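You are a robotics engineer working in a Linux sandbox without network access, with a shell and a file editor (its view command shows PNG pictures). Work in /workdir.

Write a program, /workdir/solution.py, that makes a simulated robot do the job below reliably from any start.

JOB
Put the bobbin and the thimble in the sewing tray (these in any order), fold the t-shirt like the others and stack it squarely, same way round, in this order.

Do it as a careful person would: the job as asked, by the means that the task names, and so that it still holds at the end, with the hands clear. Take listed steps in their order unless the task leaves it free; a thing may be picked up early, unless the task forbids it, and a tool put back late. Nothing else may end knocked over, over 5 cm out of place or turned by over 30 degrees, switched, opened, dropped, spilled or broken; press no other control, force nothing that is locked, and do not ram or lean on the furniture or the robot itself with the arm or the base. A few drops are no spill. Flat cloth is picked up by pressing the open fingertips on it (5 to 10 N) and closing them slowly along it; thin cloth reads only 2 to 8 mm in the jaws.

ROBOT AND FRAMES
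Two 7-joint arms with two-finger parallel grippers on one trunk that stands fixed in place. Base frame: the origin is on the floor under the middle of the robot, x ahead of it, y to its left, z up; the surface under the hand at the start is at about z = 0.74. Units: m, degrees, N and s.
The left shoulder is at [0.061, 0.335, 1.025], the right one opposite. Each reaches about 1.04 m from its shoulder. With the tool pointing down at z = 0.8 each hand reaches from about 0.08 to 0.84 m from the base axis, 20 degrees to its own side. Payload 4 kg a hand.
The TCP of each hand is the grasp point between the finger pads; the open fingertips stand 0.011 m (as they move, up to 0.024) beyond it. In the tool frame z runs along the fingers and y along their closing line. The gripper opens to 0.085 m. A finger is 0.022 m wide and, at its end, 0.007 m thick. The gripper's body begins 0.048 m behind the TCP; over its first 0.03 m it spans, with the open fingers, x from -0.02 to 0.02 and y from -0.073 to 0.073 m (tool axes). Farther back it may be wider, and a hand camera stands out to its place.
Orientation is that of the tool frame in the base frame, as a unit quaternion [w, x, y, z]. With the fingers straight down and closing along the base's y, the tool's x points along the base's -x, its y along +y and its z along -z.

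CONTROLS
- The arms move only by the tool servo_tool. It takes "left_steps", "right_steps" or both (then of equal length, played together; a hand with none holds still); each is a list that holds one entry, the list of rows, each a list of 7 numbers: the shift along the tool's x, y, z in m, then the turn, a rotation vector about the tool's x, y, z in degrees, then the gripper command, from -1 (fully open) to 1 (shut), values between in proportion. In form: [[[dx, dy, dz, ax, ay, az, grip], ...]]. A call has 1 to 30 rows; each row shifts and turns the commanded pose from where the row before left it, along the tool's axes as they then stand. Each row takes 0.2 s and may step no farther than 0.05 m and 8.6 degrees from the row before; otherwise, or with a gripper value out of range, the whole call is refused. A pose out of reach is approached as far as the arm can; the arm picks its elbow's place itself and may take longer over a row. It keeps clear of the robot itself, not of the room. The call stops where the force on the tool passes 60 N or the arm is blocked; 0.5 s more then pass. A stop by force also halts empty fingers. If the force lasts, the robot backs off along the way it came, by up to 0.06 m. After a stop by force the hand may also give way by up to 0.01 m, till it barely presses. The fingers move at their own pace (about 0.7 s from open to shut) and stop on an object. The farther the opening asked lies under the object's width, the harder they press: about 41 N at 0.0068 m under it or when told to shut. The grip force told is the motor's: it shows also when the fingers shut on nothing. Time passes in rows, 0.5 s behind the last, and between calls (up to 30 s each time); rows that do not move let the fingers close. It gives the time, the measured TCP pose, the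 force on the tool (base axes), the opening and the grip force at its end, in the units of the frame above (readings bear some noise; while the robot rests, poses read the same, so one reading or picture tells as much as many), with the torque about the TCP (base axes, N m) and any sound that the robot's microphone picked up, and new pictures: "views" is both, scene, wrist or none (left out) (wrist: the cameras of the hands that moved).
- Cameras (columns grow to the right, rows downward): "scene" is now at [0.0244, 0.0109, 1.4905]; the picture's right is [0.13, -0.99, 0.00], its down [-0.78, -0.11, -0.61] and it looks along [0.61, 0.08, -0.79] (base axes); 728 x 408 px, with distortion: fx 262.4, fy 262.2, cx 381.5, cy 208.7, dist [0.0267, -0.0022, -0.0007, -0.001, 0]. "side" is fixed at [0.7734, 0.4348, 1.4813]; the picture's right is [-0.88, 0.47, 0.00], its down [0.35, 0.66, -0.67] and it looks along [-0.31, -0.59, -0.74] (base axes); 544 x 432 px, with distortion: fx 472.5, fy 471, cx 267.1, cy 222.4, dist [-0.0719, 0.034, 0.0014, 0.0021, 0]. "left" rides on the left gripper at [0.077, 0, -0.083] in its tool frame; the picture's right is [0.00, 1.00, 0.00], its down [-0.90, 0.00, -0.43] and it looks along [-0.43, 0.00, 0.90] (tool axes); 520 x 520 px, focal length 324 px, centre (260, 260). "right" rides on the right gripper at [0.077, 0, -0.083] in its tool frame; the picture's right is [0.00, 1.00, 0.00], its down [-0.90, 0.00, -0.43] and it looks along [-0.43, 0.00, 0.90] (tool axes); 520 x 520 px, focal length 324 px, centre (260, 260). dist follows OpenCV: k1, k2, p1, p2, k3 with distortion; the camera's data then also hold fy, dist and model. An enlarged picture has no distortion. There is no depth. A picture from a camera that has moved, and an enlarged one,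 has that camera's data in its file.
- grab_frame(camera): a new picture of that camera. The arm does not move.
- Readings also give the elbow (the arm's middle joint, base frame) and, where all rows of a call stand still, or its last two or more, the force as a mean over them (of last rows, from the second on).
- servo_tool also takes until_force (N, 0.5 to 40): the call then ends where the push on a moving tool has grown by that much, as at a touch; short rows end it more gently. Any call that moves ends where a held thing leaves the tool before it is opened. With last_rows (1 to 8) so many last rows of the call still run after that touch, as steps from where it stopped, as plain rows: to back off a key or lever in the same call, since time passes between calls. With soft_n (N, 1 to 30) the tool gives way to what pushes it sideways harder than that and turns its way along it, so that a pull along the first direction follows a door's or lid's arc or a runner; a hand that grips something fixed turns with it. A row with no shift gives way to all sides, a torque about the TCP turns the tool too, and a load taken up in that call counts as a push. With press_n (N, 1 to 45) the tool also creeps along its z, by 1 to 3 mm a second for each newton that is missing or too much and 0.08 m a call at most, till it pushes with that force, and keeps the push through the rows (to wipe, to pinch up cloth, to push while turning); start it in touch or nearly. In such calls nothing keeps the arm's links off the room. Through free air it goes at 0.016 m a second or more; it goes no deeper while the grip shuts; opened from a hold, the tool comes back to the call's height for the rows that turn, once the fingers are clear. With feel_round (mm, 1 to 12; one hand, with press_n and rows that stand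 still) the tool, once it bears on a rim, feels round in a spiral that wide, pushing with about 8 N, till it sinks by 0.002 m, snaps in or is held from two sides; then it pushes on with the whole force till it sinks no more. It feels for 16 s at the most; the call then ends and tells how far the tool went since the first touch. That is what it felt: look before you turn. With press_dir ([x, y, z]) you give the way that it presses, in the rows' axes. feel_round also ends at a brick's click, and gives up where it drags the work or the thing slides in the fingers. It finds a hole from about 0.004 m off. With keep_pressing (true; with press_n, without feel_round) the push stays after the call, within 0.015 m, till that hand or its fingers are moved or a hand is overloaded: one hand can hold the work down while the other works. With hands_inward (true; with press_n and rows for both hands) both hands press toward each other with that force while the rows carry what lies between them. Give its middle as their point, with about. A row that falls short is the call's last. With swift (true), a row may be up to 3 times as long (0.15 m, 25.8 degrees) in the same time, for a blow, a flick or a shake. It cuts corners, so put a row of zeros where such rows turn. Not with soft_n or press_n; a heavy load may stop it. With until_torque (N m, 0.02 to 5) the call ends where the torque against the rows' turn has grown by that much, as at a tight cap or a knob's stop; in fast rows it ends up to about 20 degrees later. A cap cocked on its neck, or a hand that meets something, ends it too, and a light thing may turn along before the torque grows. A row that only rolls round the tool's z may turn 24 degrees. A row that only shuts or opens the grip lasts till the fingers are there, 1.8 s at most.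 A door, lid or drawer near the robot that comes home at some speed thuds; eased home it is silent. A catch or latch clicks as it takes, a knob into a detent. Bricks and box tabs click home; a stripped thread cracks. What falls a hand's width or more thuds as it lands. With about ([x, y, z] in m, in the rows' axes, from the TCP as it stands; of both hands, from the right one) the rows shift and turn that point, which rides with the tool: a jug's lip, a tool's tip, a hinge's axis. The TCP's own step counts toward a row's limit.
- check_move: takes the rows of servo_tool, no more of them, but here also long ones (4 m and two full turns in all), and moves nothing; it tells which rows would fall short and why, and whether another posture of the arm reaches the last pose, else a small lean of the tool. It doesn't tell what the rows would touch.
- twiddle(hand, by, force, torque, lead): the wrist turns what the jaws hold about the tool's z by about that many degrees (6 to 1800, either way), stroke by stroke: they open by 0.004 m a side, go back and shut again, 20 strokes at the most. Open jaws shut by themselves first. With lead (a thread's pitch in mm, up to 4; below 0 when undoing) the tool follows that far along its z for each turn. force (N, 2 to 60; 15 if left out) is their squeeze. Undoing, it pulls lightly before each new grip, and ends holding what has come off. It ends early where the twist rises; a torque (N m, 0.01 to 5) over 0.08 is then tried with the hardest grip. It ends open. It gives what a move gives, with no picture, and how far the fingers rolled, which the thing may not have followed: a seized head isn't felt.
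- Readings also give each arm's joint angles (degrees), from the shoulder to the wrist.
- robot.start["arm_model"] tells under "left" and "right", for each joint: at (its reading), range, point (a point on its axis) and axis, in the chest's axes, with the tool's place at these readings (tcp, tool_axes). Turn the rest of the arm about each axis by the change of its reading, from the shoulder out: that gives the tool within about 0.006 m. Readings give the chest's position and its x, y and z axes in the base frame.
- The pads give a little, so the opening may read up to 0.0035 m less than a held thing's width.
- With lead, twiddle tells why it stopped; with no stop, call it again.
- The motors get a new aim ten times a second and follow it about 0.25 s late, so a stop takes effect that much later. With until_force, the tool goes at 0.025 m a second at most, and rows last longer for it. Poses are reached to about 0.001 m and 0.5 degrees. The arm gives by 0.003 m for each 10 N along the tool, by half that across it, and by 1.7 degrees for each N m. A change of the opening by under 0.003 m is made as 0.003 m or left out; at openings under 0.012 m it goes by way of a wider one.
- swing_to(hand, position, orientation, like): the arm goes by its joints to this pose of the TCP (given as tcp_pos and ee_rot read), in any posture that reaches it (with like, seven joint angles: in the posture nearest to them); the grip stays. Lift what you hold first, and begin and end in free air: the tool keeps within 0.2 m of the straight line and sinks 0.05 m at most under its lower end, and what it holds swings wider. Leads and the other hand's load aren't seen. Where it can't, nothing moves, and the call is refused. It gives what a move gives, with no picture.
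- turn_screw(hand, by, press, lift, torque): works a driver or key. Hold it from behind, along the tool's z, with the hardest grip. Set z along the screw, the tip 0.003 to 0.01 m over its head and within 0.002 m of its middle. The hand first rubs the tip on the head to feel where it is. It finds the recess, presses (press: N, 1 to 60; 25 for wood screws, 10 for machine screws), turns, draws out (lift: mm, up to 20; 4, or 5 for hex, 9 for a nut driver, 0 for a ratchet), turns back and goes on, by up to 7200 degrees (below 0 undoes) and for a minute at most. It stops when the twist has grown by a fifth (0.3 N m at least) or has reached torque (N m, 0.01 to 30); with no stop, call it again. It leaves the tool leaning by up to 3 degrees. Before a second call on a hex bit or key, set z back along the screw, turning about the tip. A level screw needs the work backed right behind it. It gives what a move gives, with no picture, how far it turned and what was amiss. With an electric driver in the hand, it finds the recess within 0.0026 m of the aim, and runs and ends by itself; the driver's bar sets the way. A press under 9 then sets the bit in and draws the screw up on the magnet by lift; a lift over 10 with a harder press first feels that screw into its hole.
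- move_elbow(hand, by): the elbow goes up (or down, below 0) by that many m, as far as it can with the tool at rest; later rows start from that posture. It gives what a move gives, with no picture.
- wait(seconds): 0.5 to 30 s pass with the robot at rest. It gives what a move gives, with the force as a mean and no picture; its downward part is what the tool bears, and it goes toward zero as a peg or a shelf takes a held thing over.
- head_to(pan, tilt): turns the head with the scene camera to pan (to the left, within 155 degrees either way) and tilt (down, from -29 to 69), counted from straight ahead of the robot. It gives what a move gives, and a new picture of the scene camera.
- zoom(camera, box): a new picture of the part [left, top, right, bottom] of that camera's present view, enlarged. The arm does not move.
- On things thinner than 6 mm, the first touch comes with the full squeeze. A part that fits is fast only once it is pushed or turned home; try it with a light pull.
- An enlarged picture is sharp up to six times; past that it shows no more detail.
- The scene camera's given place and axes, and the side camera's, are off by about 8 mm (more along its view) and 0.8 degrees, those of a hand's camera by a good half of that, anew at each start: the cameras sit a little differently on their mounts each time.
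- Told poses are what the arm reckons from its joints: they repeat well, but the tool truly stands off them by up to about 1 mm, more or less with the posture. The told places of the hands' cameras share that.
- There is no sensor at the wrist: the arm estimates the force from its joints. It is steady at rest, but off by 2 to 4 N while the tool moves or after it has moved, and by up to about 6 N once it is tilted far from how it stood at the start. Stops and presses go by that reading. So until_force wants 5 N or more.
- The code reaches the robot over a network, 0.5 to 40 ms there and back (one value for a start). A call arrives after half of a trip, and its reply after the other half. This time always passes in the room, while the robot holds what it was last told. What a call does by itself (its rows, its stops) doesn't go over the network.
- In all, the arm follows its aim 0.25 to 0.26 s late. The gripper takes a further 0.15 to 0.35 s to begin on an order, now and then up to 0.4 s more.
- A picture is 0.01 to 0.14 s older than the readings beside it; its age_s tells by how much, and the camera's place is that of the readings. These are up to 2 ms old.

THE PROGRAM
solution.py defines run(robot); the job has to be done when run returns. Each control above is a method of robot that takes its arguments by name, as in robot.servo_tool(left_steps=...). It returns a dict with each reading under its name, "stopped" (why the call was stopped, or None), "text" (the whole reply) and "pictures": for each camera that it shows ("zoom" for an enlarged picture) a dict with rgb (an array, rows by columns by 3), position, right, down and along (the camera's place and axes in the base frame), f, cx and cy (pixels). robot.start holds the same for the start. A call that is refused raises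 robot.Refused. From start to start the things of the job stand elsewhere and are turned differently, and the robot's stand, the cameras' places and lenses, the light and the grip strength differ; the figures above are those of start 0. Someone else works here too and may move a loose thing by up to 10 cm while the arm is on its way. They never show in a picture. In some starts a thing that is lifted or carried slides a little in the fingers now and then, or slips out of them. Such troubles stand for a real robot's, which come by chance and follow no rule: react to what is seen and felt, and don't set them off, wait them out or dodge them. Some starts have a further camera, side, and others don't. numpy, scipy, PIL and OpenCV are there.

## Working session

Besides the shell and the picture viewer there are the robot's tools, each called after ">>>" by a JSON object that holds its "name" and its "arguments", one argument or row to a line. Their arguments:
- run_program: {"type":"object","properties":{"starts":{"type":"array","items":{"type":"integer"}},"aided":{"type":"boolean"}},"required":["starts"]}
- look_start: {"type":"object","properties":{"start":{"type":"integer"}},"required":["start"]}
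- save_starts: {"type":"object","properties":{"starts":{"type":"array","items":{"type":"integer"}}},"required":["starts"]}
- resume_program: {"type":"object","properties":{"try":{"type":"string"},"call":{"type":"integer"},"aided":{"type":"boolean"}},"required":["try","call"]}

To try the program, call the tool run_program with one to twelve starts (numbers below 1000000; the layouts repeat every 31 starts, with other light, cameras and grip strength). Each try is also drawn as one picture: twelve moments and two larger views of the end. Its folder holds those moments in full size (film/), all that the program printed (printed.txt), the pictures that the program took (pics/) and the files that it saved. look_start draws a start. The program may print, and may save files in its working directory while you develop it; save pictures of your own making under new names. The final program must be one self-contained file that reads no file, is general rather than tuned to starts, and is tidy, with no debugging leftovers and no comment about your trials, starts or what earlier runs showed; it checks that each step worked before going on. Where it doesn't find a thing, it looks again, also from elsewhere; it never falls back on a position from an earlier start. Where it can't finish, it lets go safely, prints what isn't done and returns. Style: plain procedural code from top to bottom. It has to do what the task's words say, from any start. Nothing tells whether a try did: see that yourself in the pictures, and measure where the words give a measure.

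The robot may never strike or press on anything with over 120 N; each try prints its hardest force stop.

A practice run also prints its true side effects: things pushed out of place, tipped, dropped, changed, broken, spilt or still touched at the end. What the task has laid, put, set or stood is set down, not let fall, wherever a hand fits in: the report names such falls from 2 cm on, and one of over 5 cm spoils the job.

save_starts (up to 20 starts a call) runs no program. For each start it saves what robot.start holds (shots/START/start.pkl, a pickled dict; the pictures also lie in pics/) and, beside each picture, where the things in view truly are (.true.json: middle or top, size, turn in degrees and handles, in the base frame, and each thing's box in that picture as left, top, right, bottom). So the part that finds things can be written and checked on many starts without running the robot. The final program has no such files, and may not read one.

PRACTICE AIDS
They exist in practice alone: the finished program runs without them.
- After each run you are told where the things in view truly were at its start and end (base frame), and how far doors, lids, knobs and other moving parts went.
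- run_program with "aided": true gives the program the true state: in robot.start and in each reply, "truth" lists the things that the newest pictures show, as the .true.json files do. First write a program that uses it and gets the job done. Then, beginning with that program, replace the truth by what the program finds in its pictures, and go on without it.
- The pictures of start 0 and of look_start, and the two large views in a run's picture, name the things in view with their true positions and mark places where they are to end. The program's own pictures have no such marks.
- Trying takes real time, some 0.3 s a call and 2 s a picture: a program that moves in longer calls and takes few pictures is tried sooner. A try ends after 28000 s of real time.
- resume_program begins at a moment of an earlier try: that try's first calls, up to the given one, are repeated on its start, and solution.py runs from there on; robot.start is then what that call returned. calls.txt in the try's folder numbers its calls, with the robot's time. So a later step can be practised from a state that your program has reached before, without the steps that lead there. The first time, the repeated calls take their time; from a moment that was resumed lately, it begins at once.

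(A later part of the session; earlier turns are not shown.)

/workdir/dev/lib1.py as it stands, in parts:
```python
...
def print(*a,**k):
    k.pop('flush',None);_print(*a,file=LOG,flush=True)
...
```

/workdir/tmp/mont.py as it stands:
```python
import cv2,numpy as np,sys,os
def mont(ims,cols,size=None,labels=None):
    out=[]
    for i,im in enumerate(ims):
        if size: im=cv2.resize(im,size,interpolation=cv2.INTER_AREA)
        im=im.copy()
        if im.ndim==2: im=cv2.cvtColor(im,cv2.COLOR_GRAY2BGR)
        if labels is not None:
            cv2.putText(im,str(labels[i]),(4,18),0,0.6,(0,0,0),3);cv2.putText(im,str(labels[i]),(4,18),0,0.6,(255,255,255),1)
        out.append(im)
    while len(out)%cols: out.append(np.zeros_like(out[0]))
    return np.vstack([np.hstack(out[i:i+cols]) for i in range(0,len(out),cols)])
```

View /workdir/tmp/a.png

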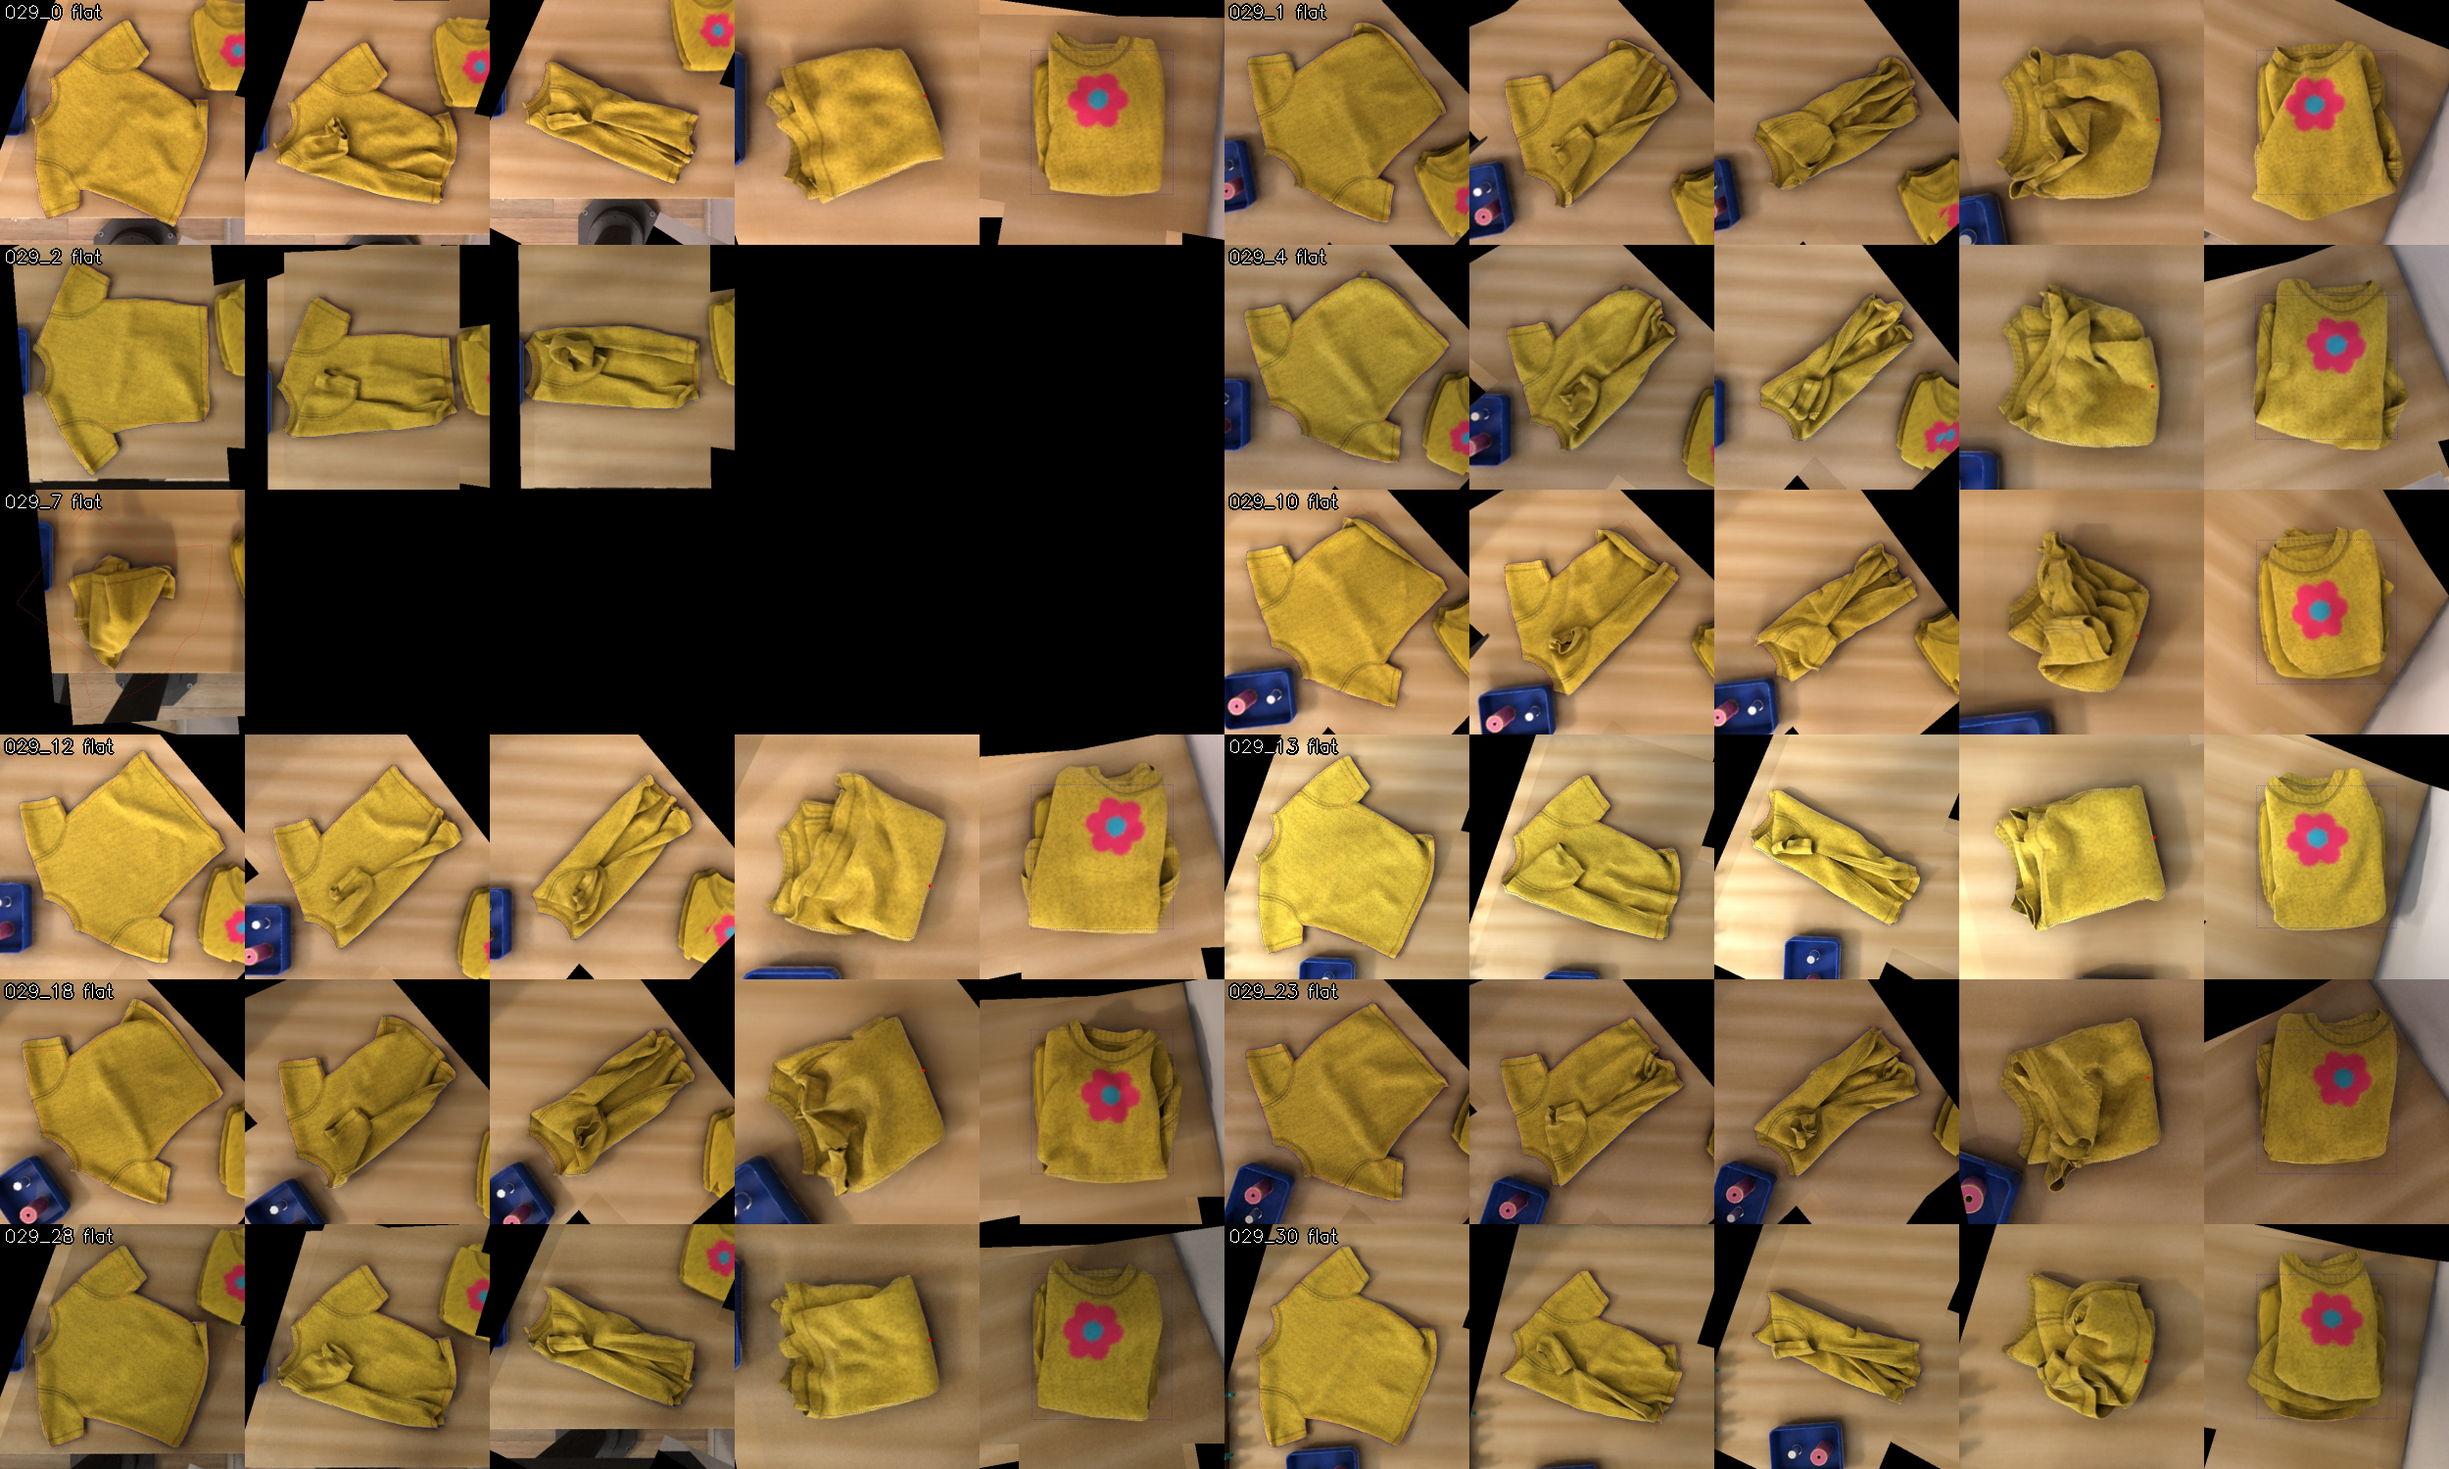

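```bash
cd /workdir && for s in 1 4 10 12 18 23 30 0 13 28; do echo "== $s"; awk '/ side1 /{p=1} p' runs/029_start$s/log.txt | grep -E 'side1|goal|strip|route hem|pinch|bundle|scooped|STOP|^[0-9]+ +(left|right) ' | awk '/route first/{next} {print}' | awk '/route hem/{h=3} /^[0-9]+ +(left|right) /{if(h>0){print substr($0,1,130)};h--;next} {print substr($0,1,200);h--}' ; done
```

```text
== 1
310 side1 (([ 0.749 -0.261] 118.8) 0.005083 [[-0.073 -0.073 -0.081 -0.083 -0.081 -0.077 -0.078] [ 0.06   0.047  0.056  0.057  0.054  0.06   0.069]]) top 0.773
310 goal 13.44 ([ 0.571 -0.222] 61.66)
365 strip ([ 0.612 -0.247] 75.65) 0.3226 0.1458 top 0.773
365 route hem 14.92 {'left': 2, 'right': 0} real 879 (165.6 255.6)
365     left (256,5,-7) (257,-2,-10) (257,2,-6) (258,5,-6) (259,3,-9) (260,-3,-25) (268,4,-47) (261,5,-48) (260,-1,-43) (260,-3,-4
365     right (-194,-0,0) (-194,-0,0) (-194,-1,0) (-194,-5,1) (-191,-5,1) (-185,1,-5) (-175,18,-24) (-177,22,-20) (-187,20,-12) (-
390 pinch left [  0.566  -0.229   0.745 257.032  -1.765 -10.499] 0.0036 9
398 pinch right [   0.678   -0.245    0.742 -193.795   -4.868    1.743] 0.0036 7.8
425 bundle ([ 0.64  -0.093] 67.9) 0.1712 0.1626 top 0.801
425 goal 5.071 ([ 0.69  -0.098] 101.7)
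456 bundle ([ 0.681 -0.097] 93.48) 0.1744 0.162 top 0.802
468 scooped 0.0048 [   0.679   -0.053    0.762 -176.523   -3.308   54.899]
478 STOP stopped in row 11 (right hand): the arm was blocked (upper arm on something outside); the commanded pose is no [-22.   5.  -2. 101.  -0.  74.   0.] [-43.  21. -33. 130. -23.  10. 150.] [-1. -
480 STOP stopped in row 1 (right hand): the arm was blocked (upper arm on something outside); the commanded pose is now [-22.   5.  -2. 101.  -0.  74.  -0.] [-43.  21. -34. 130. -23.  10. 150.] [-1.  
507 STOP stopped in row 2 (right hand): the held thing left the tool; the commanded pose is now the measured one [-22.   5.  -2. 101.  -0.  74.   1.] [ -3.  32.  -2. 103.   2.  45.  24.] [-3.  2. -0.]
== 4
281 side1 (([ 0.839 -0.29 ] 135.1) 0.004084 [[-0.074 -0.073 -0.07  -0.071 -0.068 -0.067 -0.065] [ 0.05   0.047  0.045  0.048  0.054  0.064  0.073]]) top 0.78
281 goal 18.23 ([ 0.613 -0.185] 38.1)
326 STOP stopped in row 3 (right hand): the held thing left the tool; the commanded pose is now the measured one [-19.   5.   2. 101.  -0.  74.   0.] [ 24.  65.  17.  30. -16.  83. -67.] [-1.  1.  1.]
338 strip ([ 0.668 -0.225] 59.1) 0.2825 0.1405 top 0.788
338 route hem 13.2 {'left': 0, 'right': 0} real 794 (239.1 239.1)
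338     left (148,14,-8) (149,11,-7) (148,13,-6) (152,27,-19) (157,7,-12) (158,1,-22) (154,-2,-34) (151,0,-35) (150,2,-32) (152,4,
338     right (-213,7,-4) (-212,6,-2) (-212,-2,-3) (-211,-4,3) (-210,-0,21) (-211,10,5) (-209,22,-8) (-207,28,-11) (-205,31,-10) (
356 pinch left [  0.642  -0.216   0.746 148.933  11.769  -6.965] 0.0023 35.8
366 pinch right [   0.747   -0.246    0.742 -210.741   -3.27     2.8  ] 0.0035 9.6
388 bundle ([ 0.727 -0.111] 47.24) 0.1684 0.1629 top 0.795
388 goal 3.056 ([ 0.778 -0.133] 86.1)
408 STOP stopped in row 3 (right hand): the held thing left the tool; the commanded pose is now the measured one [-20.   5.   1. 102.  -0.  73.   0.] [ 22.  67.  -1.  28.   4.  73. -27.] [-2. -0.  0.]
419 bundle ([ 0.772 -0.137] 77.76) 0.1676 0.1621 top 0.788
432 scooped 0.0041 [   0.781   -0.093    0.761 -192.237   11.66    53.745]
== 10
317 side1 (([ 0.811 -0.46 ] 126.8) 0.003512 [[-0.08  -0.076 -0.072 -0.066 -0.067 -0.08  -0.069] [ 0.054  0.046  0.043  0.05   0.054  0.052  0.051]]) top 0.781
317 goal 14.19 ([ 0.645 -0.421] 69.7)
374 bundle ([ 0.695 -0.436] 90.52) 0.226 0.1262 top 0.788
374 route hem 22.05 {'left': 1, 'right': 0} real 827 (230.5 270.5)
374     left (138,31,-36) (138,36,-33) (138,31,-37) (138,30,-37) (136,28,-30) (130,25,-23) (122,12,-24) (129,10,-39) (116,14,-35) 
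374     right (-178,11,-4) (-178,10,-3) (-179,0,-1) (-180,-1,-0) (-180,-0,1) (-183,1,-7) (-187,1,-7) (-172,6,-27) (-155,5,-23) (-1
398 pinch left [  0.671  -0.437   0.751 137.825  36.672 -33.016] 0.004 12.6
406 pinch right [   0.763   -0.442    0.741 -179.427   -0.342   -0.345] 0.0044 11.9
431 bundle ([ 0.668 -0.323] 69.9) 0.136 0.1516 top 0.821
444 scooped 0.0088 [   0.683   -0.281    0.761 -200.105   18.905   51.649]
== 12
279 side1 (([ 0.884 -0.301] 137.6) 0.008682 [[-0.091 -0.077 -0.083 -0.083 -0.082 -0.08  -0.078] [ 0.047  0.054  0.054  0.056  0.053  0.055  0.054]]) top 0.783
279 goal 26.91 ([ 0.623 -0.168] 29.79)
336 strip ([ 0.7   -0.228] 63.26) 0.2973 0.1604 top 0.786
336 route hem 17 {'left': 0, 'right': 1} real 815 (243.3 283.3)
336     left (153,12,-11) (153,13,-6) (156,12,-9) (163,9,-13) (164,9,-15) (164,1,-28) (159,-2,-36) (155,-1,-35) (153,1,-32) (153,3
336     right (-167,11,1) (-167,10,1) (-168,0,6) (-167,-0,-0) (-165,5,5) (-159,15,2) (-160,29,-9) (-164,34,-6) (-165,36,-3) (-166,
360 pinch left [  0.669  -0.2     0.744 153.413  12.913  -6.83 ] 0.0032 7.6
368 pinch right [   0.767   -0.254    0.745 -166.788   -0.013    0.114] 0.0035 9
392 bundle ([ 0.79  -0.112] 71.61) 0.1655 0.1682 top 0.784
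403 scooped 0.0046 [   0.804   -0.069    0.763 -198.392   17.352   52.194]
== 18
290 side1 (([ 0.766 -0.236] 130.9) 0.008098 [[-0.083 -0.087 -0.091 -0.086 -0.081 -0.078 -0.085] [ 0.045  0.05   0.056  0.053  0.057  0.065  0.077]]) top 0.778
290 goal 21.22 ([ 0.642 -0.148] 70.23)
290 route hem 22.63 {'left': 2, 'right': 0} real 861 (217.6 307.6)
290     left (131,15,-32) (128,19,-24) (126,25,-19) (126,25,-19) (125,25,-11) (126,30,15) (124,29,-14) (130,18,-20) (136,17,-21) (
290     right (-73,17,10) (-129,11,22) (-139,3,7) (-142,3,2) (-133,-3,10) (-126,6,16) (-152,4,-15) (-155,-7,-13) (-157,-5,-13) (-1
343 pinch left [  0.716  -0.289   0.749 128.095  19.732 -24.708] 0.0023 36.7
348 pinch right [   0.79    -0.224    0.746 -142.042    2.7      2.02 ] 0.002 36.9
369 bundle ([ 0.634 -0.132] 118) 0.1674 0.1658 top 0.796
386 scooped 0.0055 [   0.613   -0.092    0.762 -152.032  -25.793   48.577]
== 23
316 side1 (([ 0.814 -0.218] 133.1) 0.002452 [[-0.106 -0.094 -0.074 -0.062 -0.062 -0.063 -0.065] [ 0.053  0.057  0.065  0.065  0.067  0.07   0.069]]) top 0.781
316 goal 13.9 ([ 0.593 -0.201] 53.76)
316 route hem 17.72 {'left': 2, 'right': 0} real 730 (216.7 306.7)
316     left (304,21,-27) (306,20,-27) (303,21,-25) (301,23,-24) (304,15,-21) (305,11,-17) (309,16,-22) (318,16,-27) (320,17,-25) 
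316     right (-143,23,3) (-143,22,5) (-143,13,4) (-141,11,9) (-129,8,5) (-128,4,9) (-148,2,0) (-150,6,-11) (-150,6,-10) (-161,12,
370 pinch left [  0.74   -0.277   0.748 306.173  20.064 -27.268] 0.0036 8.3
378 pinch right [   0.84    -0.183    0.744 -141.267   11.221    9.302] 0.0032 6.9
404 bundle ([ 0.693 -0.103] 126.7) 0.1603 0.1466 top 0.798
404 goal 0.9783 ([ 0.661 -0.147] 101.8)
436 bundle ([ 0.669 -0.137] 109.6) 0.1596 0.1508 top 0.794
447 scooped 0.004 [   0.654   -0.095    0.762 -160.44   -18.412   51.826]
== 30
305 side1 (([ 0.669 -0.142] 69.98) 0.004261 [[-0.071 -0.071 -0.071 -0.068 -0.062 -0.065 -0.053] [ 0.053  0.046  0.041  0.038  0.041  0.044  0.048]]) top 0.781
305 goal 18.92 ([ 0.674 -0.089] 69.25)
305 route hem 18.92 {'left': 0, 'right': 0} real 805 (249.3 249.3)
305     left (163,7,-10) (159,9,-3) (159,18,-8) (169,8,-29) (170,6,-11) (152,-12,-32) (158,13,-37) (156,-13,-36) (153,-7,-39) (152
305     right (-199,4,12) (-199,3,13) (-200,-8,19) (-209,-5,3) (-214,-5,22) (-199,5,14) (-200,21,-2) (-195,24,0) (-180,21,11) (-16
347 pinch left [  0.65   -0.067   0.746 159.071   8.784  -3.606] 0.004 30.5
356 pinch right [   0.711   -0.09     0.745 -209.575   -4.268    3.142] 0.0029 7.4
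378 bundle ([0.716 0.021] 70.96) 0.1485 0.1343 top 0.806
389 scooped 0.0085 [   0.731    0.062    0.763 -199.039   17.94    51.988]
== 0
274 side1 (([ 0.51  -0.268] 68.38) 0.004354 [[-0.084 -0.082 -0.084 -0.082 -0.08  -0.083 -0.078] [ 0.061  0.056  0.047  0.047  0.045  0.05   0.055]]) top 0.786
274 route hem 9.515 {'left': 0, 'right': 0} real 674 (249.1 249.1)
274     left (158,1,-1) (159,2,-1) (159,9,-3) (138,6,8) (142,-6,4) (163,-4,-21) (165,-1,-36) (166,3,-42) (176,2,-39) (183,-5,-55)
274     right (-206,-6,-1) (-204,-7,-1) (-202,-15,-1) (-203,-13,6) (-208,-34,17) (-200,-25,6) (-199,-12,-10) (-199,-3,-15) (-191,-
298 pinch left [  0.456  -0.242   0.744 159.36    2.676  -1.303] 0.0041 24.3
307 pinch right [   0.546   -0.266    0.744 -203.005  -12.707    5.516] 0.0041 9.8
333 bundle ([ 0.562 -0.125] 69.71) 0.1676 0.1507 top 0.786
333 goal 2.453 ([ 0.649 -0.11 ] 109.8)
365 bundle ([ 0.646 -0.117] 107.3) 0.1712 0.1506 top 0.779
376 scooped 0.0056 [   0.633   -0.075    0.762 -162.73   -16.329   52.521]
== 13
310 side1 (([ 0.457 -0.17 ] 64.83) 0.006439 [[-0.084 -0.081 -0.077 -0.072 -0.066 -0.063 -0.058] [ 0.041  0.039  0.049  0.057  0.058  0.06   0.064]]) top 0.784
310 goal 9.61 ([ 0.574 -0.18 ] 109.8)
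370 strip ([ 0.551 -0.187] 102.4) 0.3311 0.1281 top 0.783
370 route hem 8.09 {'left': 0, 'right': 0} real 818 (282.4 282.4)
370     left (13,5,-7) (13,1,0) (19,4,9) (14,21,1) (15,23,1) (19,20,-11) (23,11,-25) (31,8,-21) (30,9,-19) (33,17,-18)
370     right (-168,-9,5) (-167,-7,2) (-164,-17,3) (-166,-5,-1) (-158,-8,-2) (-154,-7,-8) (-155,-7,-14) (-154,-6,-12) (-152,-5,-10
400 pinch left [ 0.506 -0.186  0.744 12.288  1.254  0.135] 0.0036 28.9
406 pinch right [   0.591   -0.163    0.745 -165.978   -5.231   -0.643] 0.0036 28.5
433 bundle ([ 0.524 -0.034] 104.2) 0.1694 0.1344 top 0.789
444 scooped 0.006 [   0.513    0.009    0.762 -165.753  -13.518   53.311]
== 28
278 side1 (([ 0.374 -0.419] 69.19) 0.004989 [[-0.086 -0.088 -0.087 -0.085 -0.082 -0.084 -0.079] [ 0.048  0.041  0.035  0.048  0.046  0.045  0.053]]) top 0.784
278 route hem 4.634 {'left': 1, 'right': 0} real 656 (207.8 247.8)
278     left (118,3,-9) (118,3,-7) (116,9,-5) (115,8,-5) (121,3,-1) (120,1,-8) (115,-6,-24) (113,-8,-30) (112,-6,-29) (108,-8,-30)
278     right (-203,-1,-0) (-203,-1,-0) (-203,-4,-0) (-203,-6,2) (-204,-10,2) (-206,-13,-5) (-203,-21,-22) (-202,-22,-28) (-200,-2
304 pinch left [  0.313  -0.388   0.745 117.718   3.578  -6.718] 0.0032 9.9
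309 pinch right [   0.402   -0.413    0.743 -202.755   -5.595    2.412] 0.0049 21.9
338 bundle ([ 0.4   -0.264] 60.98) 0.1663 0.1446 top 0.793
338 goal 2.876 ([ 0.458 -0.272] 102.3)
376 bundle ([ 0.452 -0.276] 95.19) 0.1687 0.1458 top 0.791
387 scooped 0.0059 [   0.448   -0.232    0.762 -174.809   -4.976   54.774]
```

```bash
cd /workdir && sed -n '/ heap /,$p' runs/029_start7/log.txt | cut -c1-250; awk '$1>145 && $1<160' runs/029_start7/joints.txt | cut -c1-230; echo; awk '$1>460 && $1<484' runs/029_start1/joints.txt | sed 's/^\([0-9.]*\) \[[^]]*\] \[[^]]*\] \[[^]]*\] [0-9.]* /\1 /' | cut -c1-150;  grep -A1 'route stack' runs/029_start1/log.txt; echo; awk '$1>285 && $1<304' runs/029_start2/joints.txt | cut -c1-200; grep -A2 'route side' runs/029_start2/log.txt | tail -3
```

```text
127 heap (85 68.01 57.45 51.13) top 0.81
127 route lay 7.538 {'left': 0, 'right': 0} real 126 None
127     left (147,0,0) (147,-0,0) (147,-0,-0) (147,-1,-0) (184,-0,-3) (221,8,-6) (222,30,-17) (224,25,-19) (211,-15,-10) (218,-4,-3) (220,-0,-0) (220,-0,-0) (220,-0,-0)
127     right (-268,0,-1) (-267,0,-1) (-267,0,-1) (-267,-0,1) (-230,2,7) (-192,-8,23) (-201,33,2) (-198,28,7) (-194,-16,-1) (-194,-4,-0) (-194,-0,0) (-194,-0,0) (-194,-0,0)
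149 pinch left [  0.613  -0.043   0.744 147.008  -0.305  -0.627] 0.0016 35.5
153 pinch right [   0.49    -0.151    0.743 -266.838    0.302    0.819] 0.0012 36
154 STOP stopped in row 4 (right hand): the held thing left the tool; the commanded pose is now the measured one [ 34.  49.   3.  63.  -4.  67. -18.] [ 10.  30.  -8. 104.   1.  44. -85.] [-2.  1. -0.] [-1. -2.  3.]
154 carry stopped in row 4 (right hand): the held thing left the tool; the commanded pose is now the measured one (0.0016 0)
177 flat (([0.588 0.042] -126.1) 0.06234 0.1095) top 0.8
177 GIVEUP not flat
146.5 [34. 65. -0. 49. -0. 66. -0.] [ 0.613 -0.042  0.769] [0. 0. 2.] 0.0196 [  23.   26.    2.  106.    0.   48. -108.] [ 0.451 -0.184  0.884] [ 0. -0.  1.] 0.02 
147.4 [34. 65. -0. 49. -0. 66. -0.] [ 0.613 -0.042  0.768] [0. 0. 4.] 0.0196 [  23.   26.    2.  106.    0.   48. -108.] [ 0.451 -0.184  0.884] [ 1. -0.  1.] 0.02 
148.9 [33. 64. -0. 50. -0. 66. -0.] [ 0.613 -0.043  0.768] [-2. -0.  6.] 0.0016 [  23.   26.    2.  106.    0.   48. -108.] [ 0.451 -0.184  0.884] [ 0. -0.  1.] 0.02 
150.4 [34. 65. -0. 49. -0. 67. -0.] [ 0.614 -0.041  0.769] [-3.  0.  2.] 0.0016 [  22.   42.    0.  103.   -1.   34. -108.] [ 0.489 -0.152  0.768] [-2.  0.  3.] 0.02 
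151.4 [34. 65. -0. 49. -0. 67. -0.] [ 0.614 -0.041  0.77 ] [-3.  0.  2.] 0.0016 [  22.   42.    0.  103.   -1.   34. -108.] [ 0.489 -0.151  0.767] [-2. -2.  5.] 0.02 
152.7 [34. 65. -0. 49. -0. 67. -0.] [ 0.614 -0.041  0.77 ] [-3.  0.  2.] 0.0016 [  22.   42.    0.  103.   -1.   34. -108.] [ 0.49  -0.151  0.767] [0. 0. 6.] 0.0012 
154.0 [ 34.  49.   3.  63.  -4.  67. -18.] [ 0.568 -0.01   0.872] [-2.  1. -0.] 0.0016 [ 10.  30.  -8. 104.   1.  44. -85.] [ 0.484 -0.185  0.869] [-1. -2.  3.] 0 stopped in row 4 (right hand): the held thing left the tool; the co
156.2 [ 61.  46.  16.  93. -18.  43. -77.] [ 0.375 -0.072  0.772] [-0.  0.  1.] 0.0016 [ -7.  40. -16. 112.  20.  32. -37.] [ 0.472 -0.292  0.772] [-2. -1.  2.] 0 
157.3 [ 61.  46.  16.  93. -18.  43. -77.] [ 0.375 -0.072  0.772] [-2.  0. -0.] 0.0196 [ -6.  40. -16. 112.  20.  32. -38.] [ 0.472 -0.291  0.772] [-1. -2.  3.] 0.02 
158.6 [ 63.  38.  18.  89. -14.  55. -80.] [ 0.374 -0.072  0.863] [-0.  1.  0.] 0.0196 [-10.  30. -22. 107.  15.  46. -34.] [ 0.472 -0.291  0.865] [-1. -0. -0.] 0.02 

462.1 [ -7.  71. -15.  45. -38.  82.  14.] [ 0.686 -0.114  0.856] [ 2. -1. -0.] 0.0853 
463.9 [-10.  73. -18.  58. -40.  66.  29.] [ 0.683 -0.114  0.781] [ 2. -1.  0.] 0.0397 
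465.6 [-10.  73. -18.  57. -40.  66.  29.] [ 0.683 -0.114  0.775] [ 2. -2.  0.] 0.0397 stopped in row 6 (right hand): the force on the tool changed by
467.1 [ -8.  73. -20.  59. -42.  62.  29.] [ 0.68  -0.072  0.775] [ 1. -2.  0.] 0.0397 
468.5 [ -8.  73. -20.  59. -42.  62.  29.] [ 0.68  -0.072  0.775] [ 1. -2. -0.] 0.0048 
473.9 [ -1.  33.  -6.  73.   3.  74. 109.] [ 0.592 -0.308  0.982] [ 1. -0. -1.] 0.004 
475.1 [ -2.  33.  -6.  74.   3.  73. 108.] [ 0.592 -0.309  0.981] [ 0. -0. -1.] 0.004 
478.2 [-43.  21. -33. 130. -23.  10. 150.] [ 0.472 -0.361  0.885] [ 0. -6. -3.] 0.004 stopped in row 11 (right hand): the arm was blocked (upper arm o
480.0 [-43.  21. -34. 130. -23.  10. 150.] [ 0.472 -0.362  0.885] [ 2. -0.  0.] 0.004 stopped in row 1 (right hand): the arm was blocked (upper arm on
480.8 [-44.  17. -34. 129. -23.  14. 149.] [ 0.471 -0.363  0.906] [ 1.  0. -0.] 0.03 
482.1 [-44.  17. -34. 129. -23.  14. 149.] [ 0.471 -0.363  0.905] [ 1.  0. -0.] 0.0601 
456 route stack 6.367 {'right': 0} real 1142 None
456     right (-178,-11,52) (-177,-4,54) (-177,-3,55) (-176,8,28) (-178,6,2) (-153,2,-1) (-109,2,-2) (-67,1,0) (-67,3,1) (-67,5,2) (-67,27,11) (-67,18,6) (-67,16,6) (-69,25,7)

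286.0 [31. 63. -0. 53.  0. 64. 86.] [ 0.625 -0.006  0.766] [-2.  1.  6.] 0.0023 [ 5. 34.  1. 91.  0. 55. 84.] [ 0.549 -0.294  0.885] [-1.  1.  1.] 0.0283 
287.5 [31. 63.  0. 53. -0. 64. 86.] [ 0.625 -0.006  0.769] [ 1.  0. -1.] 0.0023 [10. 45. -0. 96.  1. 39. 79.] [ 0.548 -0.246  0.768] [1. 0. 1.] 0.0283 
288.4 [31. 63.  0. 53. -0. 64. 86.] [ 0.624 -0.006  0.769] [ 1.  0. -1.] 0.0023 [10. 45. -0. 96.  1. 39. 79.] [ 0.549 -0.246  0.766] [ 1. -1.  3.] 0.0283 
290.0 [31. 63.  0. 53. -0. 64. 86.] [ 0.624 -0.006  0.769] [ 1.  0. -1.] 0.0023 [10. 45. -0. 96.  1. 39. 79.] [ 0.549 -0.245  0.766] [-1. -0.  7.] 0.0029 
294.7 [ 90.  53.  29. 117.  76.  22. -30.] [ 0.408 -0.021  0.774] [-1.  0.  2.] 0.0023 [ 66.  50.  43. 125.   4.   7.  46.] [ 0.473 -0.233  0.768] [1. 0. 7.] 0.0023 
296.3 [ 90.  52.  29. 117.  76.  22. -30.] [ 0.409 -0.021  0.774] [-1.  1.  2.] 0.02 [ 66.  50.  44. 125.   4.   7.  46.] [ 0.473 -0.233  0.769] [1. 1. 3.] 0.02 
299.4 [ 92.  53.  30. 117.  74.  21. -29.] [ 0.405 -0.022  0.775] [-0.  2.  0.] 0.0203 [ 59.  46.  30. 125.  62.  14. -11.] [ 0.469 -0.234  0.769] [1. 1. 3.] 0.02 stopped in row 2 (left hand): the arm
300.7 [ 92.  52.  30. 117.  74.  21. -29.] [ 0.406 -0.021  0.776] [1. 1. 2.] 0.0611 [ 59.  46.  30. 125.  62.  14. -11.] [ 0.469 -0.234  0.769] [1. 2. 1.] 0.0611 
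271 route side 8.075 {'left': 0, 'right': 1} real 544 (-26.69 -0.4276)
271     left (63,-0,-0) (63,-0,-0) (63,-0,-0) (63,0,-0) (63,0,-0) (63,18,-0) (63,36,1) (63,44,5) (63,46,4) (63,42,3)
271     right (-91,0,-1) (-91,0,-1) (-91,0,-1) (-90,-0,-1) (-90,-1,-2) (-90,13,-5) (-90,19,-9) (-93,24,-23) (-94,29,-28) (-93,33,-20)
```

```bash
cd /workdir && cat > tmp/up.py <<'E'
import sys,re,glob,cv2,numpy as np,os
sys.path.insert(0,'/workdir/tmp')
from mont import mont
runs=[r for n in sys.argv[1].split(',') for r in sorted(glob.glob(f'/workdir/runs/{n}_*'),key=lambda r:int(r.split('start')[-1]))]
tags=sys.argv[2].split(',');k=float(sys.argv[3]);ims=[];lab=[]
for r in runs:
    L=open(r+'/log.txt').read()
    for t in tags:
        m=re.findall(r'\d+ %s \(+\[[^\]]*\] (\S+?)\)'%t,L);fs=sorted(glob.glob(f'{r}/{t}_*.jpg'),key=os.path.getmtime)
        w=int((400 if t=='flat' else 330 if t=='side-1' else 240)*k);h=int(400*k)
        if not m or not fs: ims.append(np.zeros((h,w,3),np.uint8));continue
        a=cv2.imread(fs[-1]);M=cv2.getRotationMatrix2D((240,240),-float(m[-1]),k);M[:,2]+=(w/2-240,h/2-240)
        b=cv2.warpAffine(a,M,(w,h));cv2.putText(b,r.split('start')[-1],(3,14),0,0.5,(255,255,255),1);ims.append(b)
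n=int(sys.argv[4])*len(tags);ims+=[np.zeros_like(ims[i%len(tags)]) for i in range(-len(ims)%n)]
cv2.imwrite('/workdir/tmp/a.png',np.vstack([np.hstack(ims[i:i+n]) for i in range(0,len(ims),n)]))
E
python3 tmp/up.py 029 flat,side-1,side1 0.8 3; grep -h -E ' side-1 ' runs/029_*/log.txt | cut -c1-180
```

```text
225 side-1 (([ 0.503 -0.248] 65.94) 0.005032 [[-0.048 -0.061 -0.07  -0.075 -0.081 -0.087 -0.09 ] [ 0.124  0.121  0.116  0.118  0.171  0.196  0.136]]) top 0.775
269 side-1 (([ 0.76  -0.235] 129.3) 0.004985 [[-0.048 -0.05  -0.06  -0.066 -0.067 -0.07  -0.072] [ 0.12   0.111  0.119  0.119  0.172  0.197  0.136]]) top 0.782
247 side-1 (([ 0.812 -0.44 ] 128.5) 0.007378 [[-0.044 -0.053 -0.06  -0.065 -0.071 -0.077 -0.082] [ 0.098  0.135  0.121  0.12   0.175  0.196  0.125]]) top 0.777
237 side-1 (([ 0.886 -0.291] 134.6) 0.004907 [[-0.082 -0.071 -0.076 -0.077 -0.077 -0.075 -0.072] [ 0.12   0.115  0.119  0.12   0.167  0.194  0.141]]) top 0.78
255 side-1 (([ 0.469 -0.162] 66.66) 0.005435 [[-0.054 -0.062 -0.07  -0.071 -0.075 -0.077 -0.077] [ 0.124  0.117  0.117  0.119  0.17   0.196  0.139]]) top 0.764
248 side-1 (([ 0.769 -0.234] 129.4) 0.0059 [[-0.049 -0.063 -0.068 -0.07  -0.068 -0.066 -0.069] [ 0.132  0.122  0.117  0.116  0.17   0.196  0.138]]) top 0.785
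271 side-1 (([ 0.447 -0.256] 90.83) 0.005524 [[-0.059 -0.065 -0.069 -0.072 -0.075 -0.078 -0.08 ] [ 0.113  0.119  0.121  0.121  0.169  0.195  0.145]]) top 0.766
268 side-1 (([ 0.816 -0.218] 127.1) 0.004512 [[-0.064 -0.061 -0.06  -0.063 -0.068 -0.071 -0.077] [ 0.11   0.119  0.123  0.124  0.168  0.193  0.142]]) top 0.765
233 side-1 (([ 0.375 -0.4  ] 66.26) 0.005324 [[-0.056 -0.069 -0.077 -0.082 -0.086 -0.091 -0.089] [ 0.114  0.118  0.119  0.12   0.17   0.195  0.134]]) top 0.771
254 side-1 (([ 0.674 -0.127] 67.39) 0.00493 [[-0.034 -0.046 -0.056 -0.064 -0.064 -0.063 -0.064] [ 0.12   0.113  0.12   0.119  0.17   0.195  0.136]]) top 0.773
238 side-1 (([ 0.841 -0.269] 130.9) 0.004919 [[-0.037 -0.04  -0.056 -0.064 -0.067 -0.069 -0.071] [ 0.111  0.119  0.123  0.121  0.169  0.195  0.133]]) top 0.781
```

View /workdir/tmp/a.png

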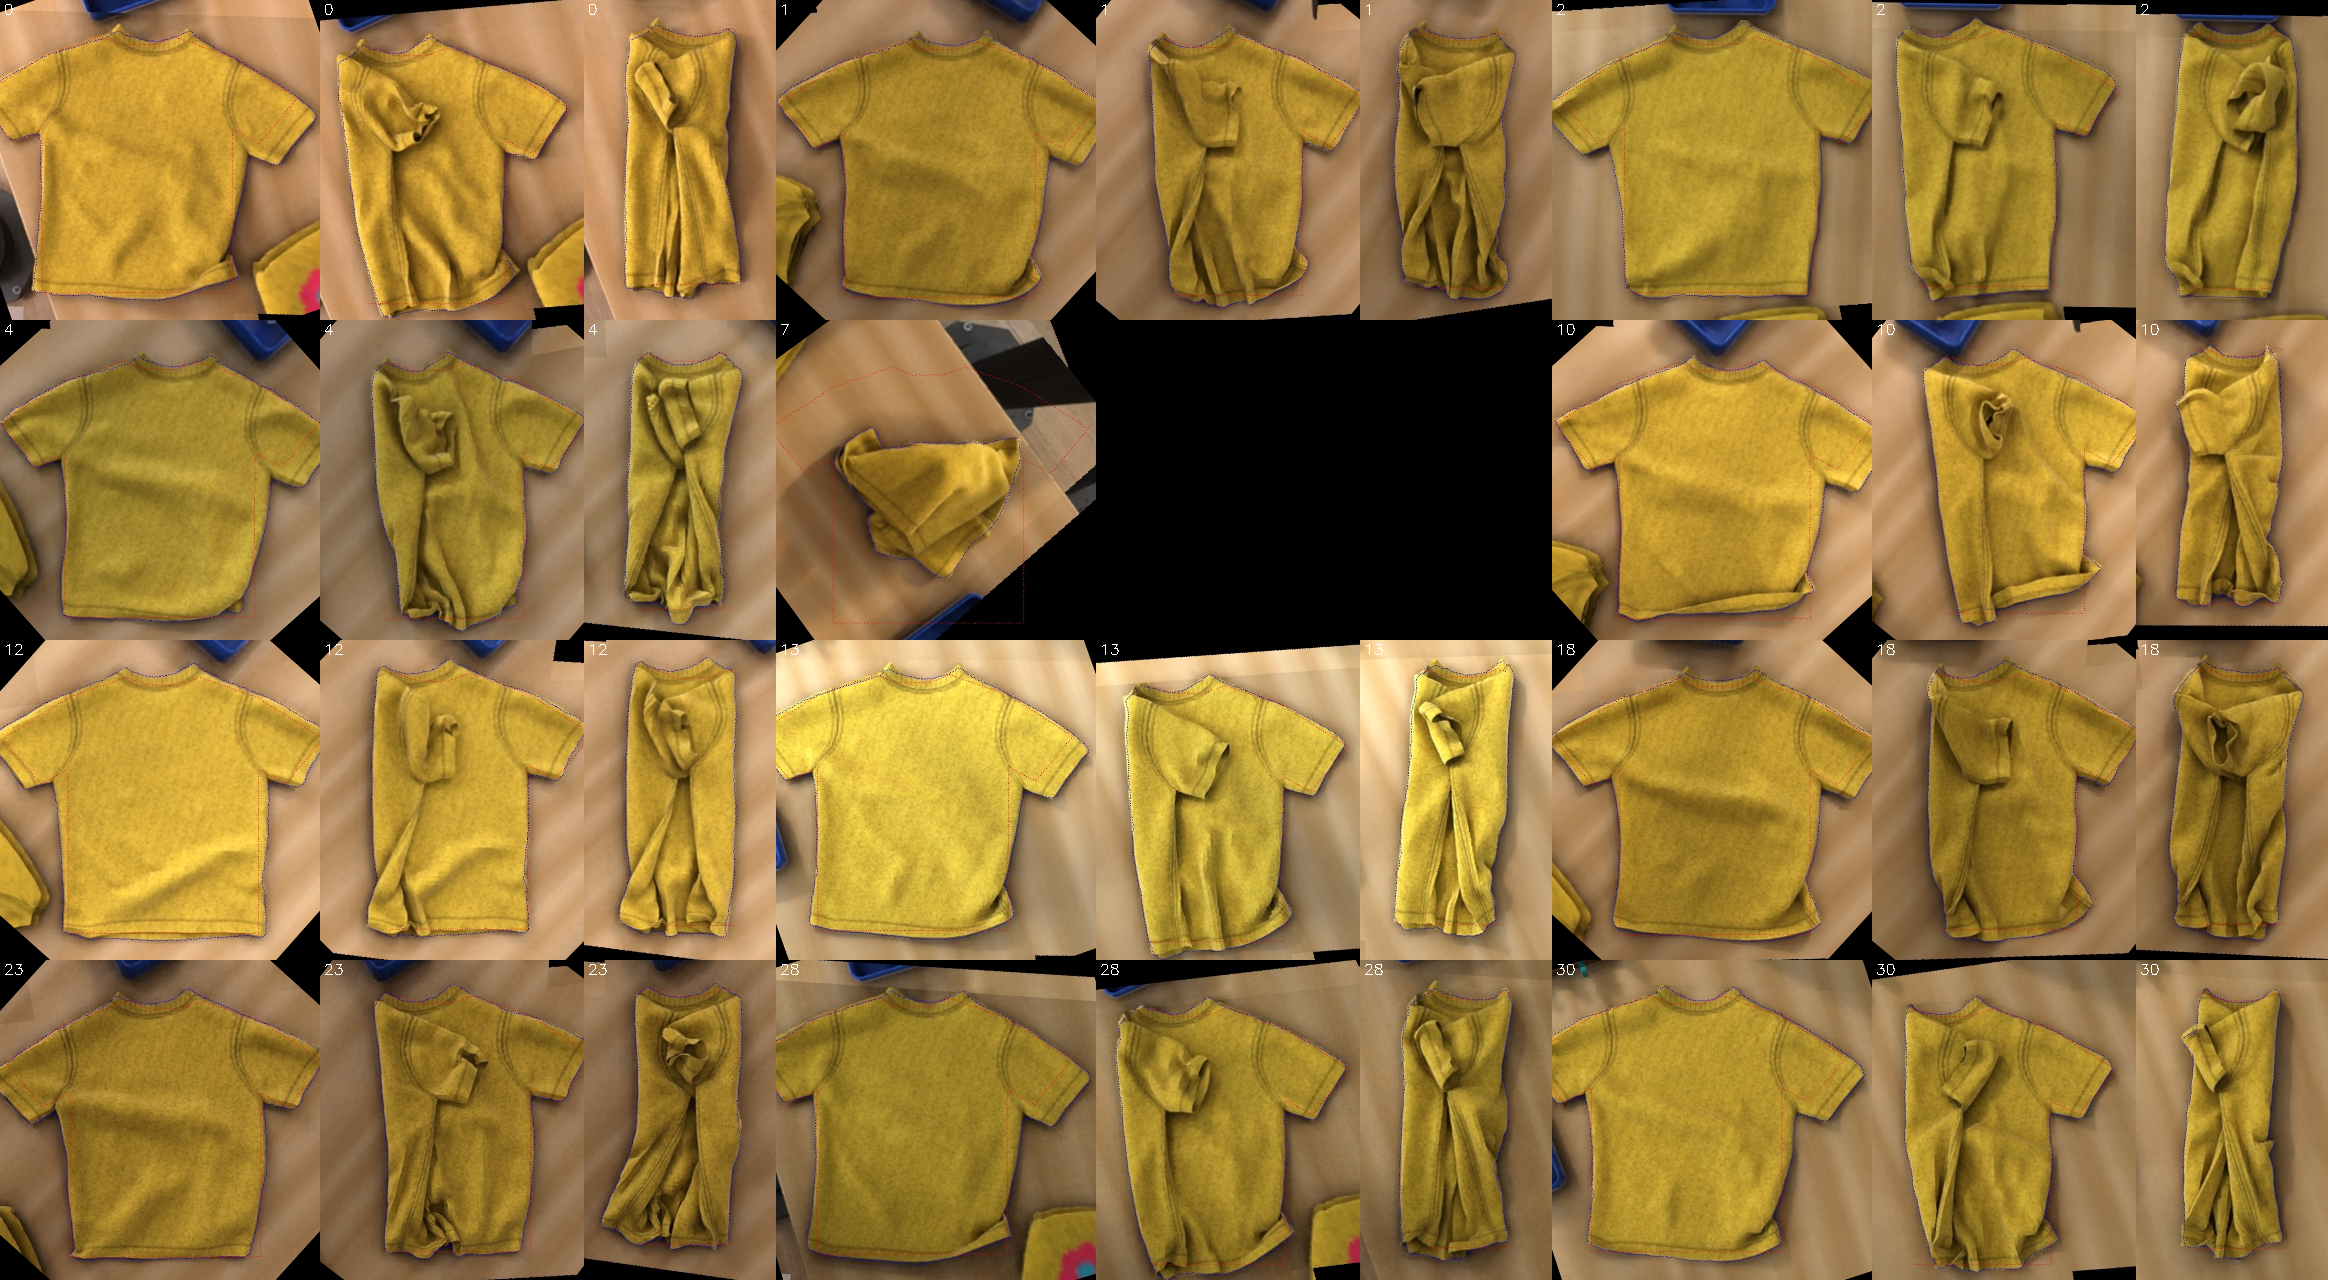

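```bash
cd /workdir && for r in runs/01[4-9]_* runs/020_*; do t=$(grep -m1 TUNE $r/log.txt | cut -c8-150); a=$(grep -m1 -E ' side-1 ' $r/log.txt | grep -o '\[\[[^]]*\]' | tr -s ' '); b=$(grep -m1 -E ' side1 ' $r/log.txt | grep -o '\[\[.*\]\]'| tr -s ' '); c=$(grep -E 'route side' $r/log.txt | grep -o "{[^}]*}" | tr -dc '0-9'); [ -n "$a" ] && python3 - "$r" "$t" "$a" "$b" "$c" <<'E'
import sys,re,numpy as np
r,t,a,b,c=sys.argv[1:]
a=np.array(re.findall(r'-?\d\.\d*',a),float);b=np.array(re.findall(r'-?\d\.\d*',b),float)
print(r[5:].replace('start',''),t.replace("'",""),c,(a[[0,3,5]]*1000).round().astype(int),((b[len(b)//2:]-b[:len(b)//2])[[0,3,5]]*1000).round().astype(int) if len(b) else '')
E
done 2>/dev/null; for n in 016 017 018 019 020; do f=$(ls runs/${n}_*/solution.py | head -1); echo $n $(grep -o -E 'T\("(hk|sum_s|sum_h|lean|w|inset|low)[^)]*\)' $f | tr '\n' ' '); done
```

```text
020_179 {slide: 0.014, tilt: 0.0, phi: 0, drag: 0.085} 0001 [-72 -79 -83] [140 150 152]
020_210 {slide: 0.014, w0: 0.024, deep0: 0.0, tilt: 0.0, phi: 0, drag: 0.085} 1011 [-49 -66 -70] [120 130 133]
020_334 {slide: 0.014, w0: 0.024, deep0: 0.0, phi: 0, tilt: 1.0, drag: 0.05} 1011 [-52 -71 -76] [113 142 141]
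020_55 {slide: 0.014} 1000 [-68 -76 -81] [143 155 150]
020_86 {slide: 0.014, w0: 0.024, deep0: 0.0} 1011 [-67 -74 -73] [147 142 134]
016
017
018
019 T("sum_s", 0.168) T("sum_h", 0.145) T("w", 0.028) T("inset", 0.013) T("hk", 0.3) T("lean", 45) T("w2", 0.034)
020 T("w0", 0.02) T("lean0", 0) T("sum_s", 0.168) T("sum_h", 0.145) T("w", 0.028) T("inset", 0.013) T("hk", 0.3) T("lean", 45) T("w2", 0.034)
```

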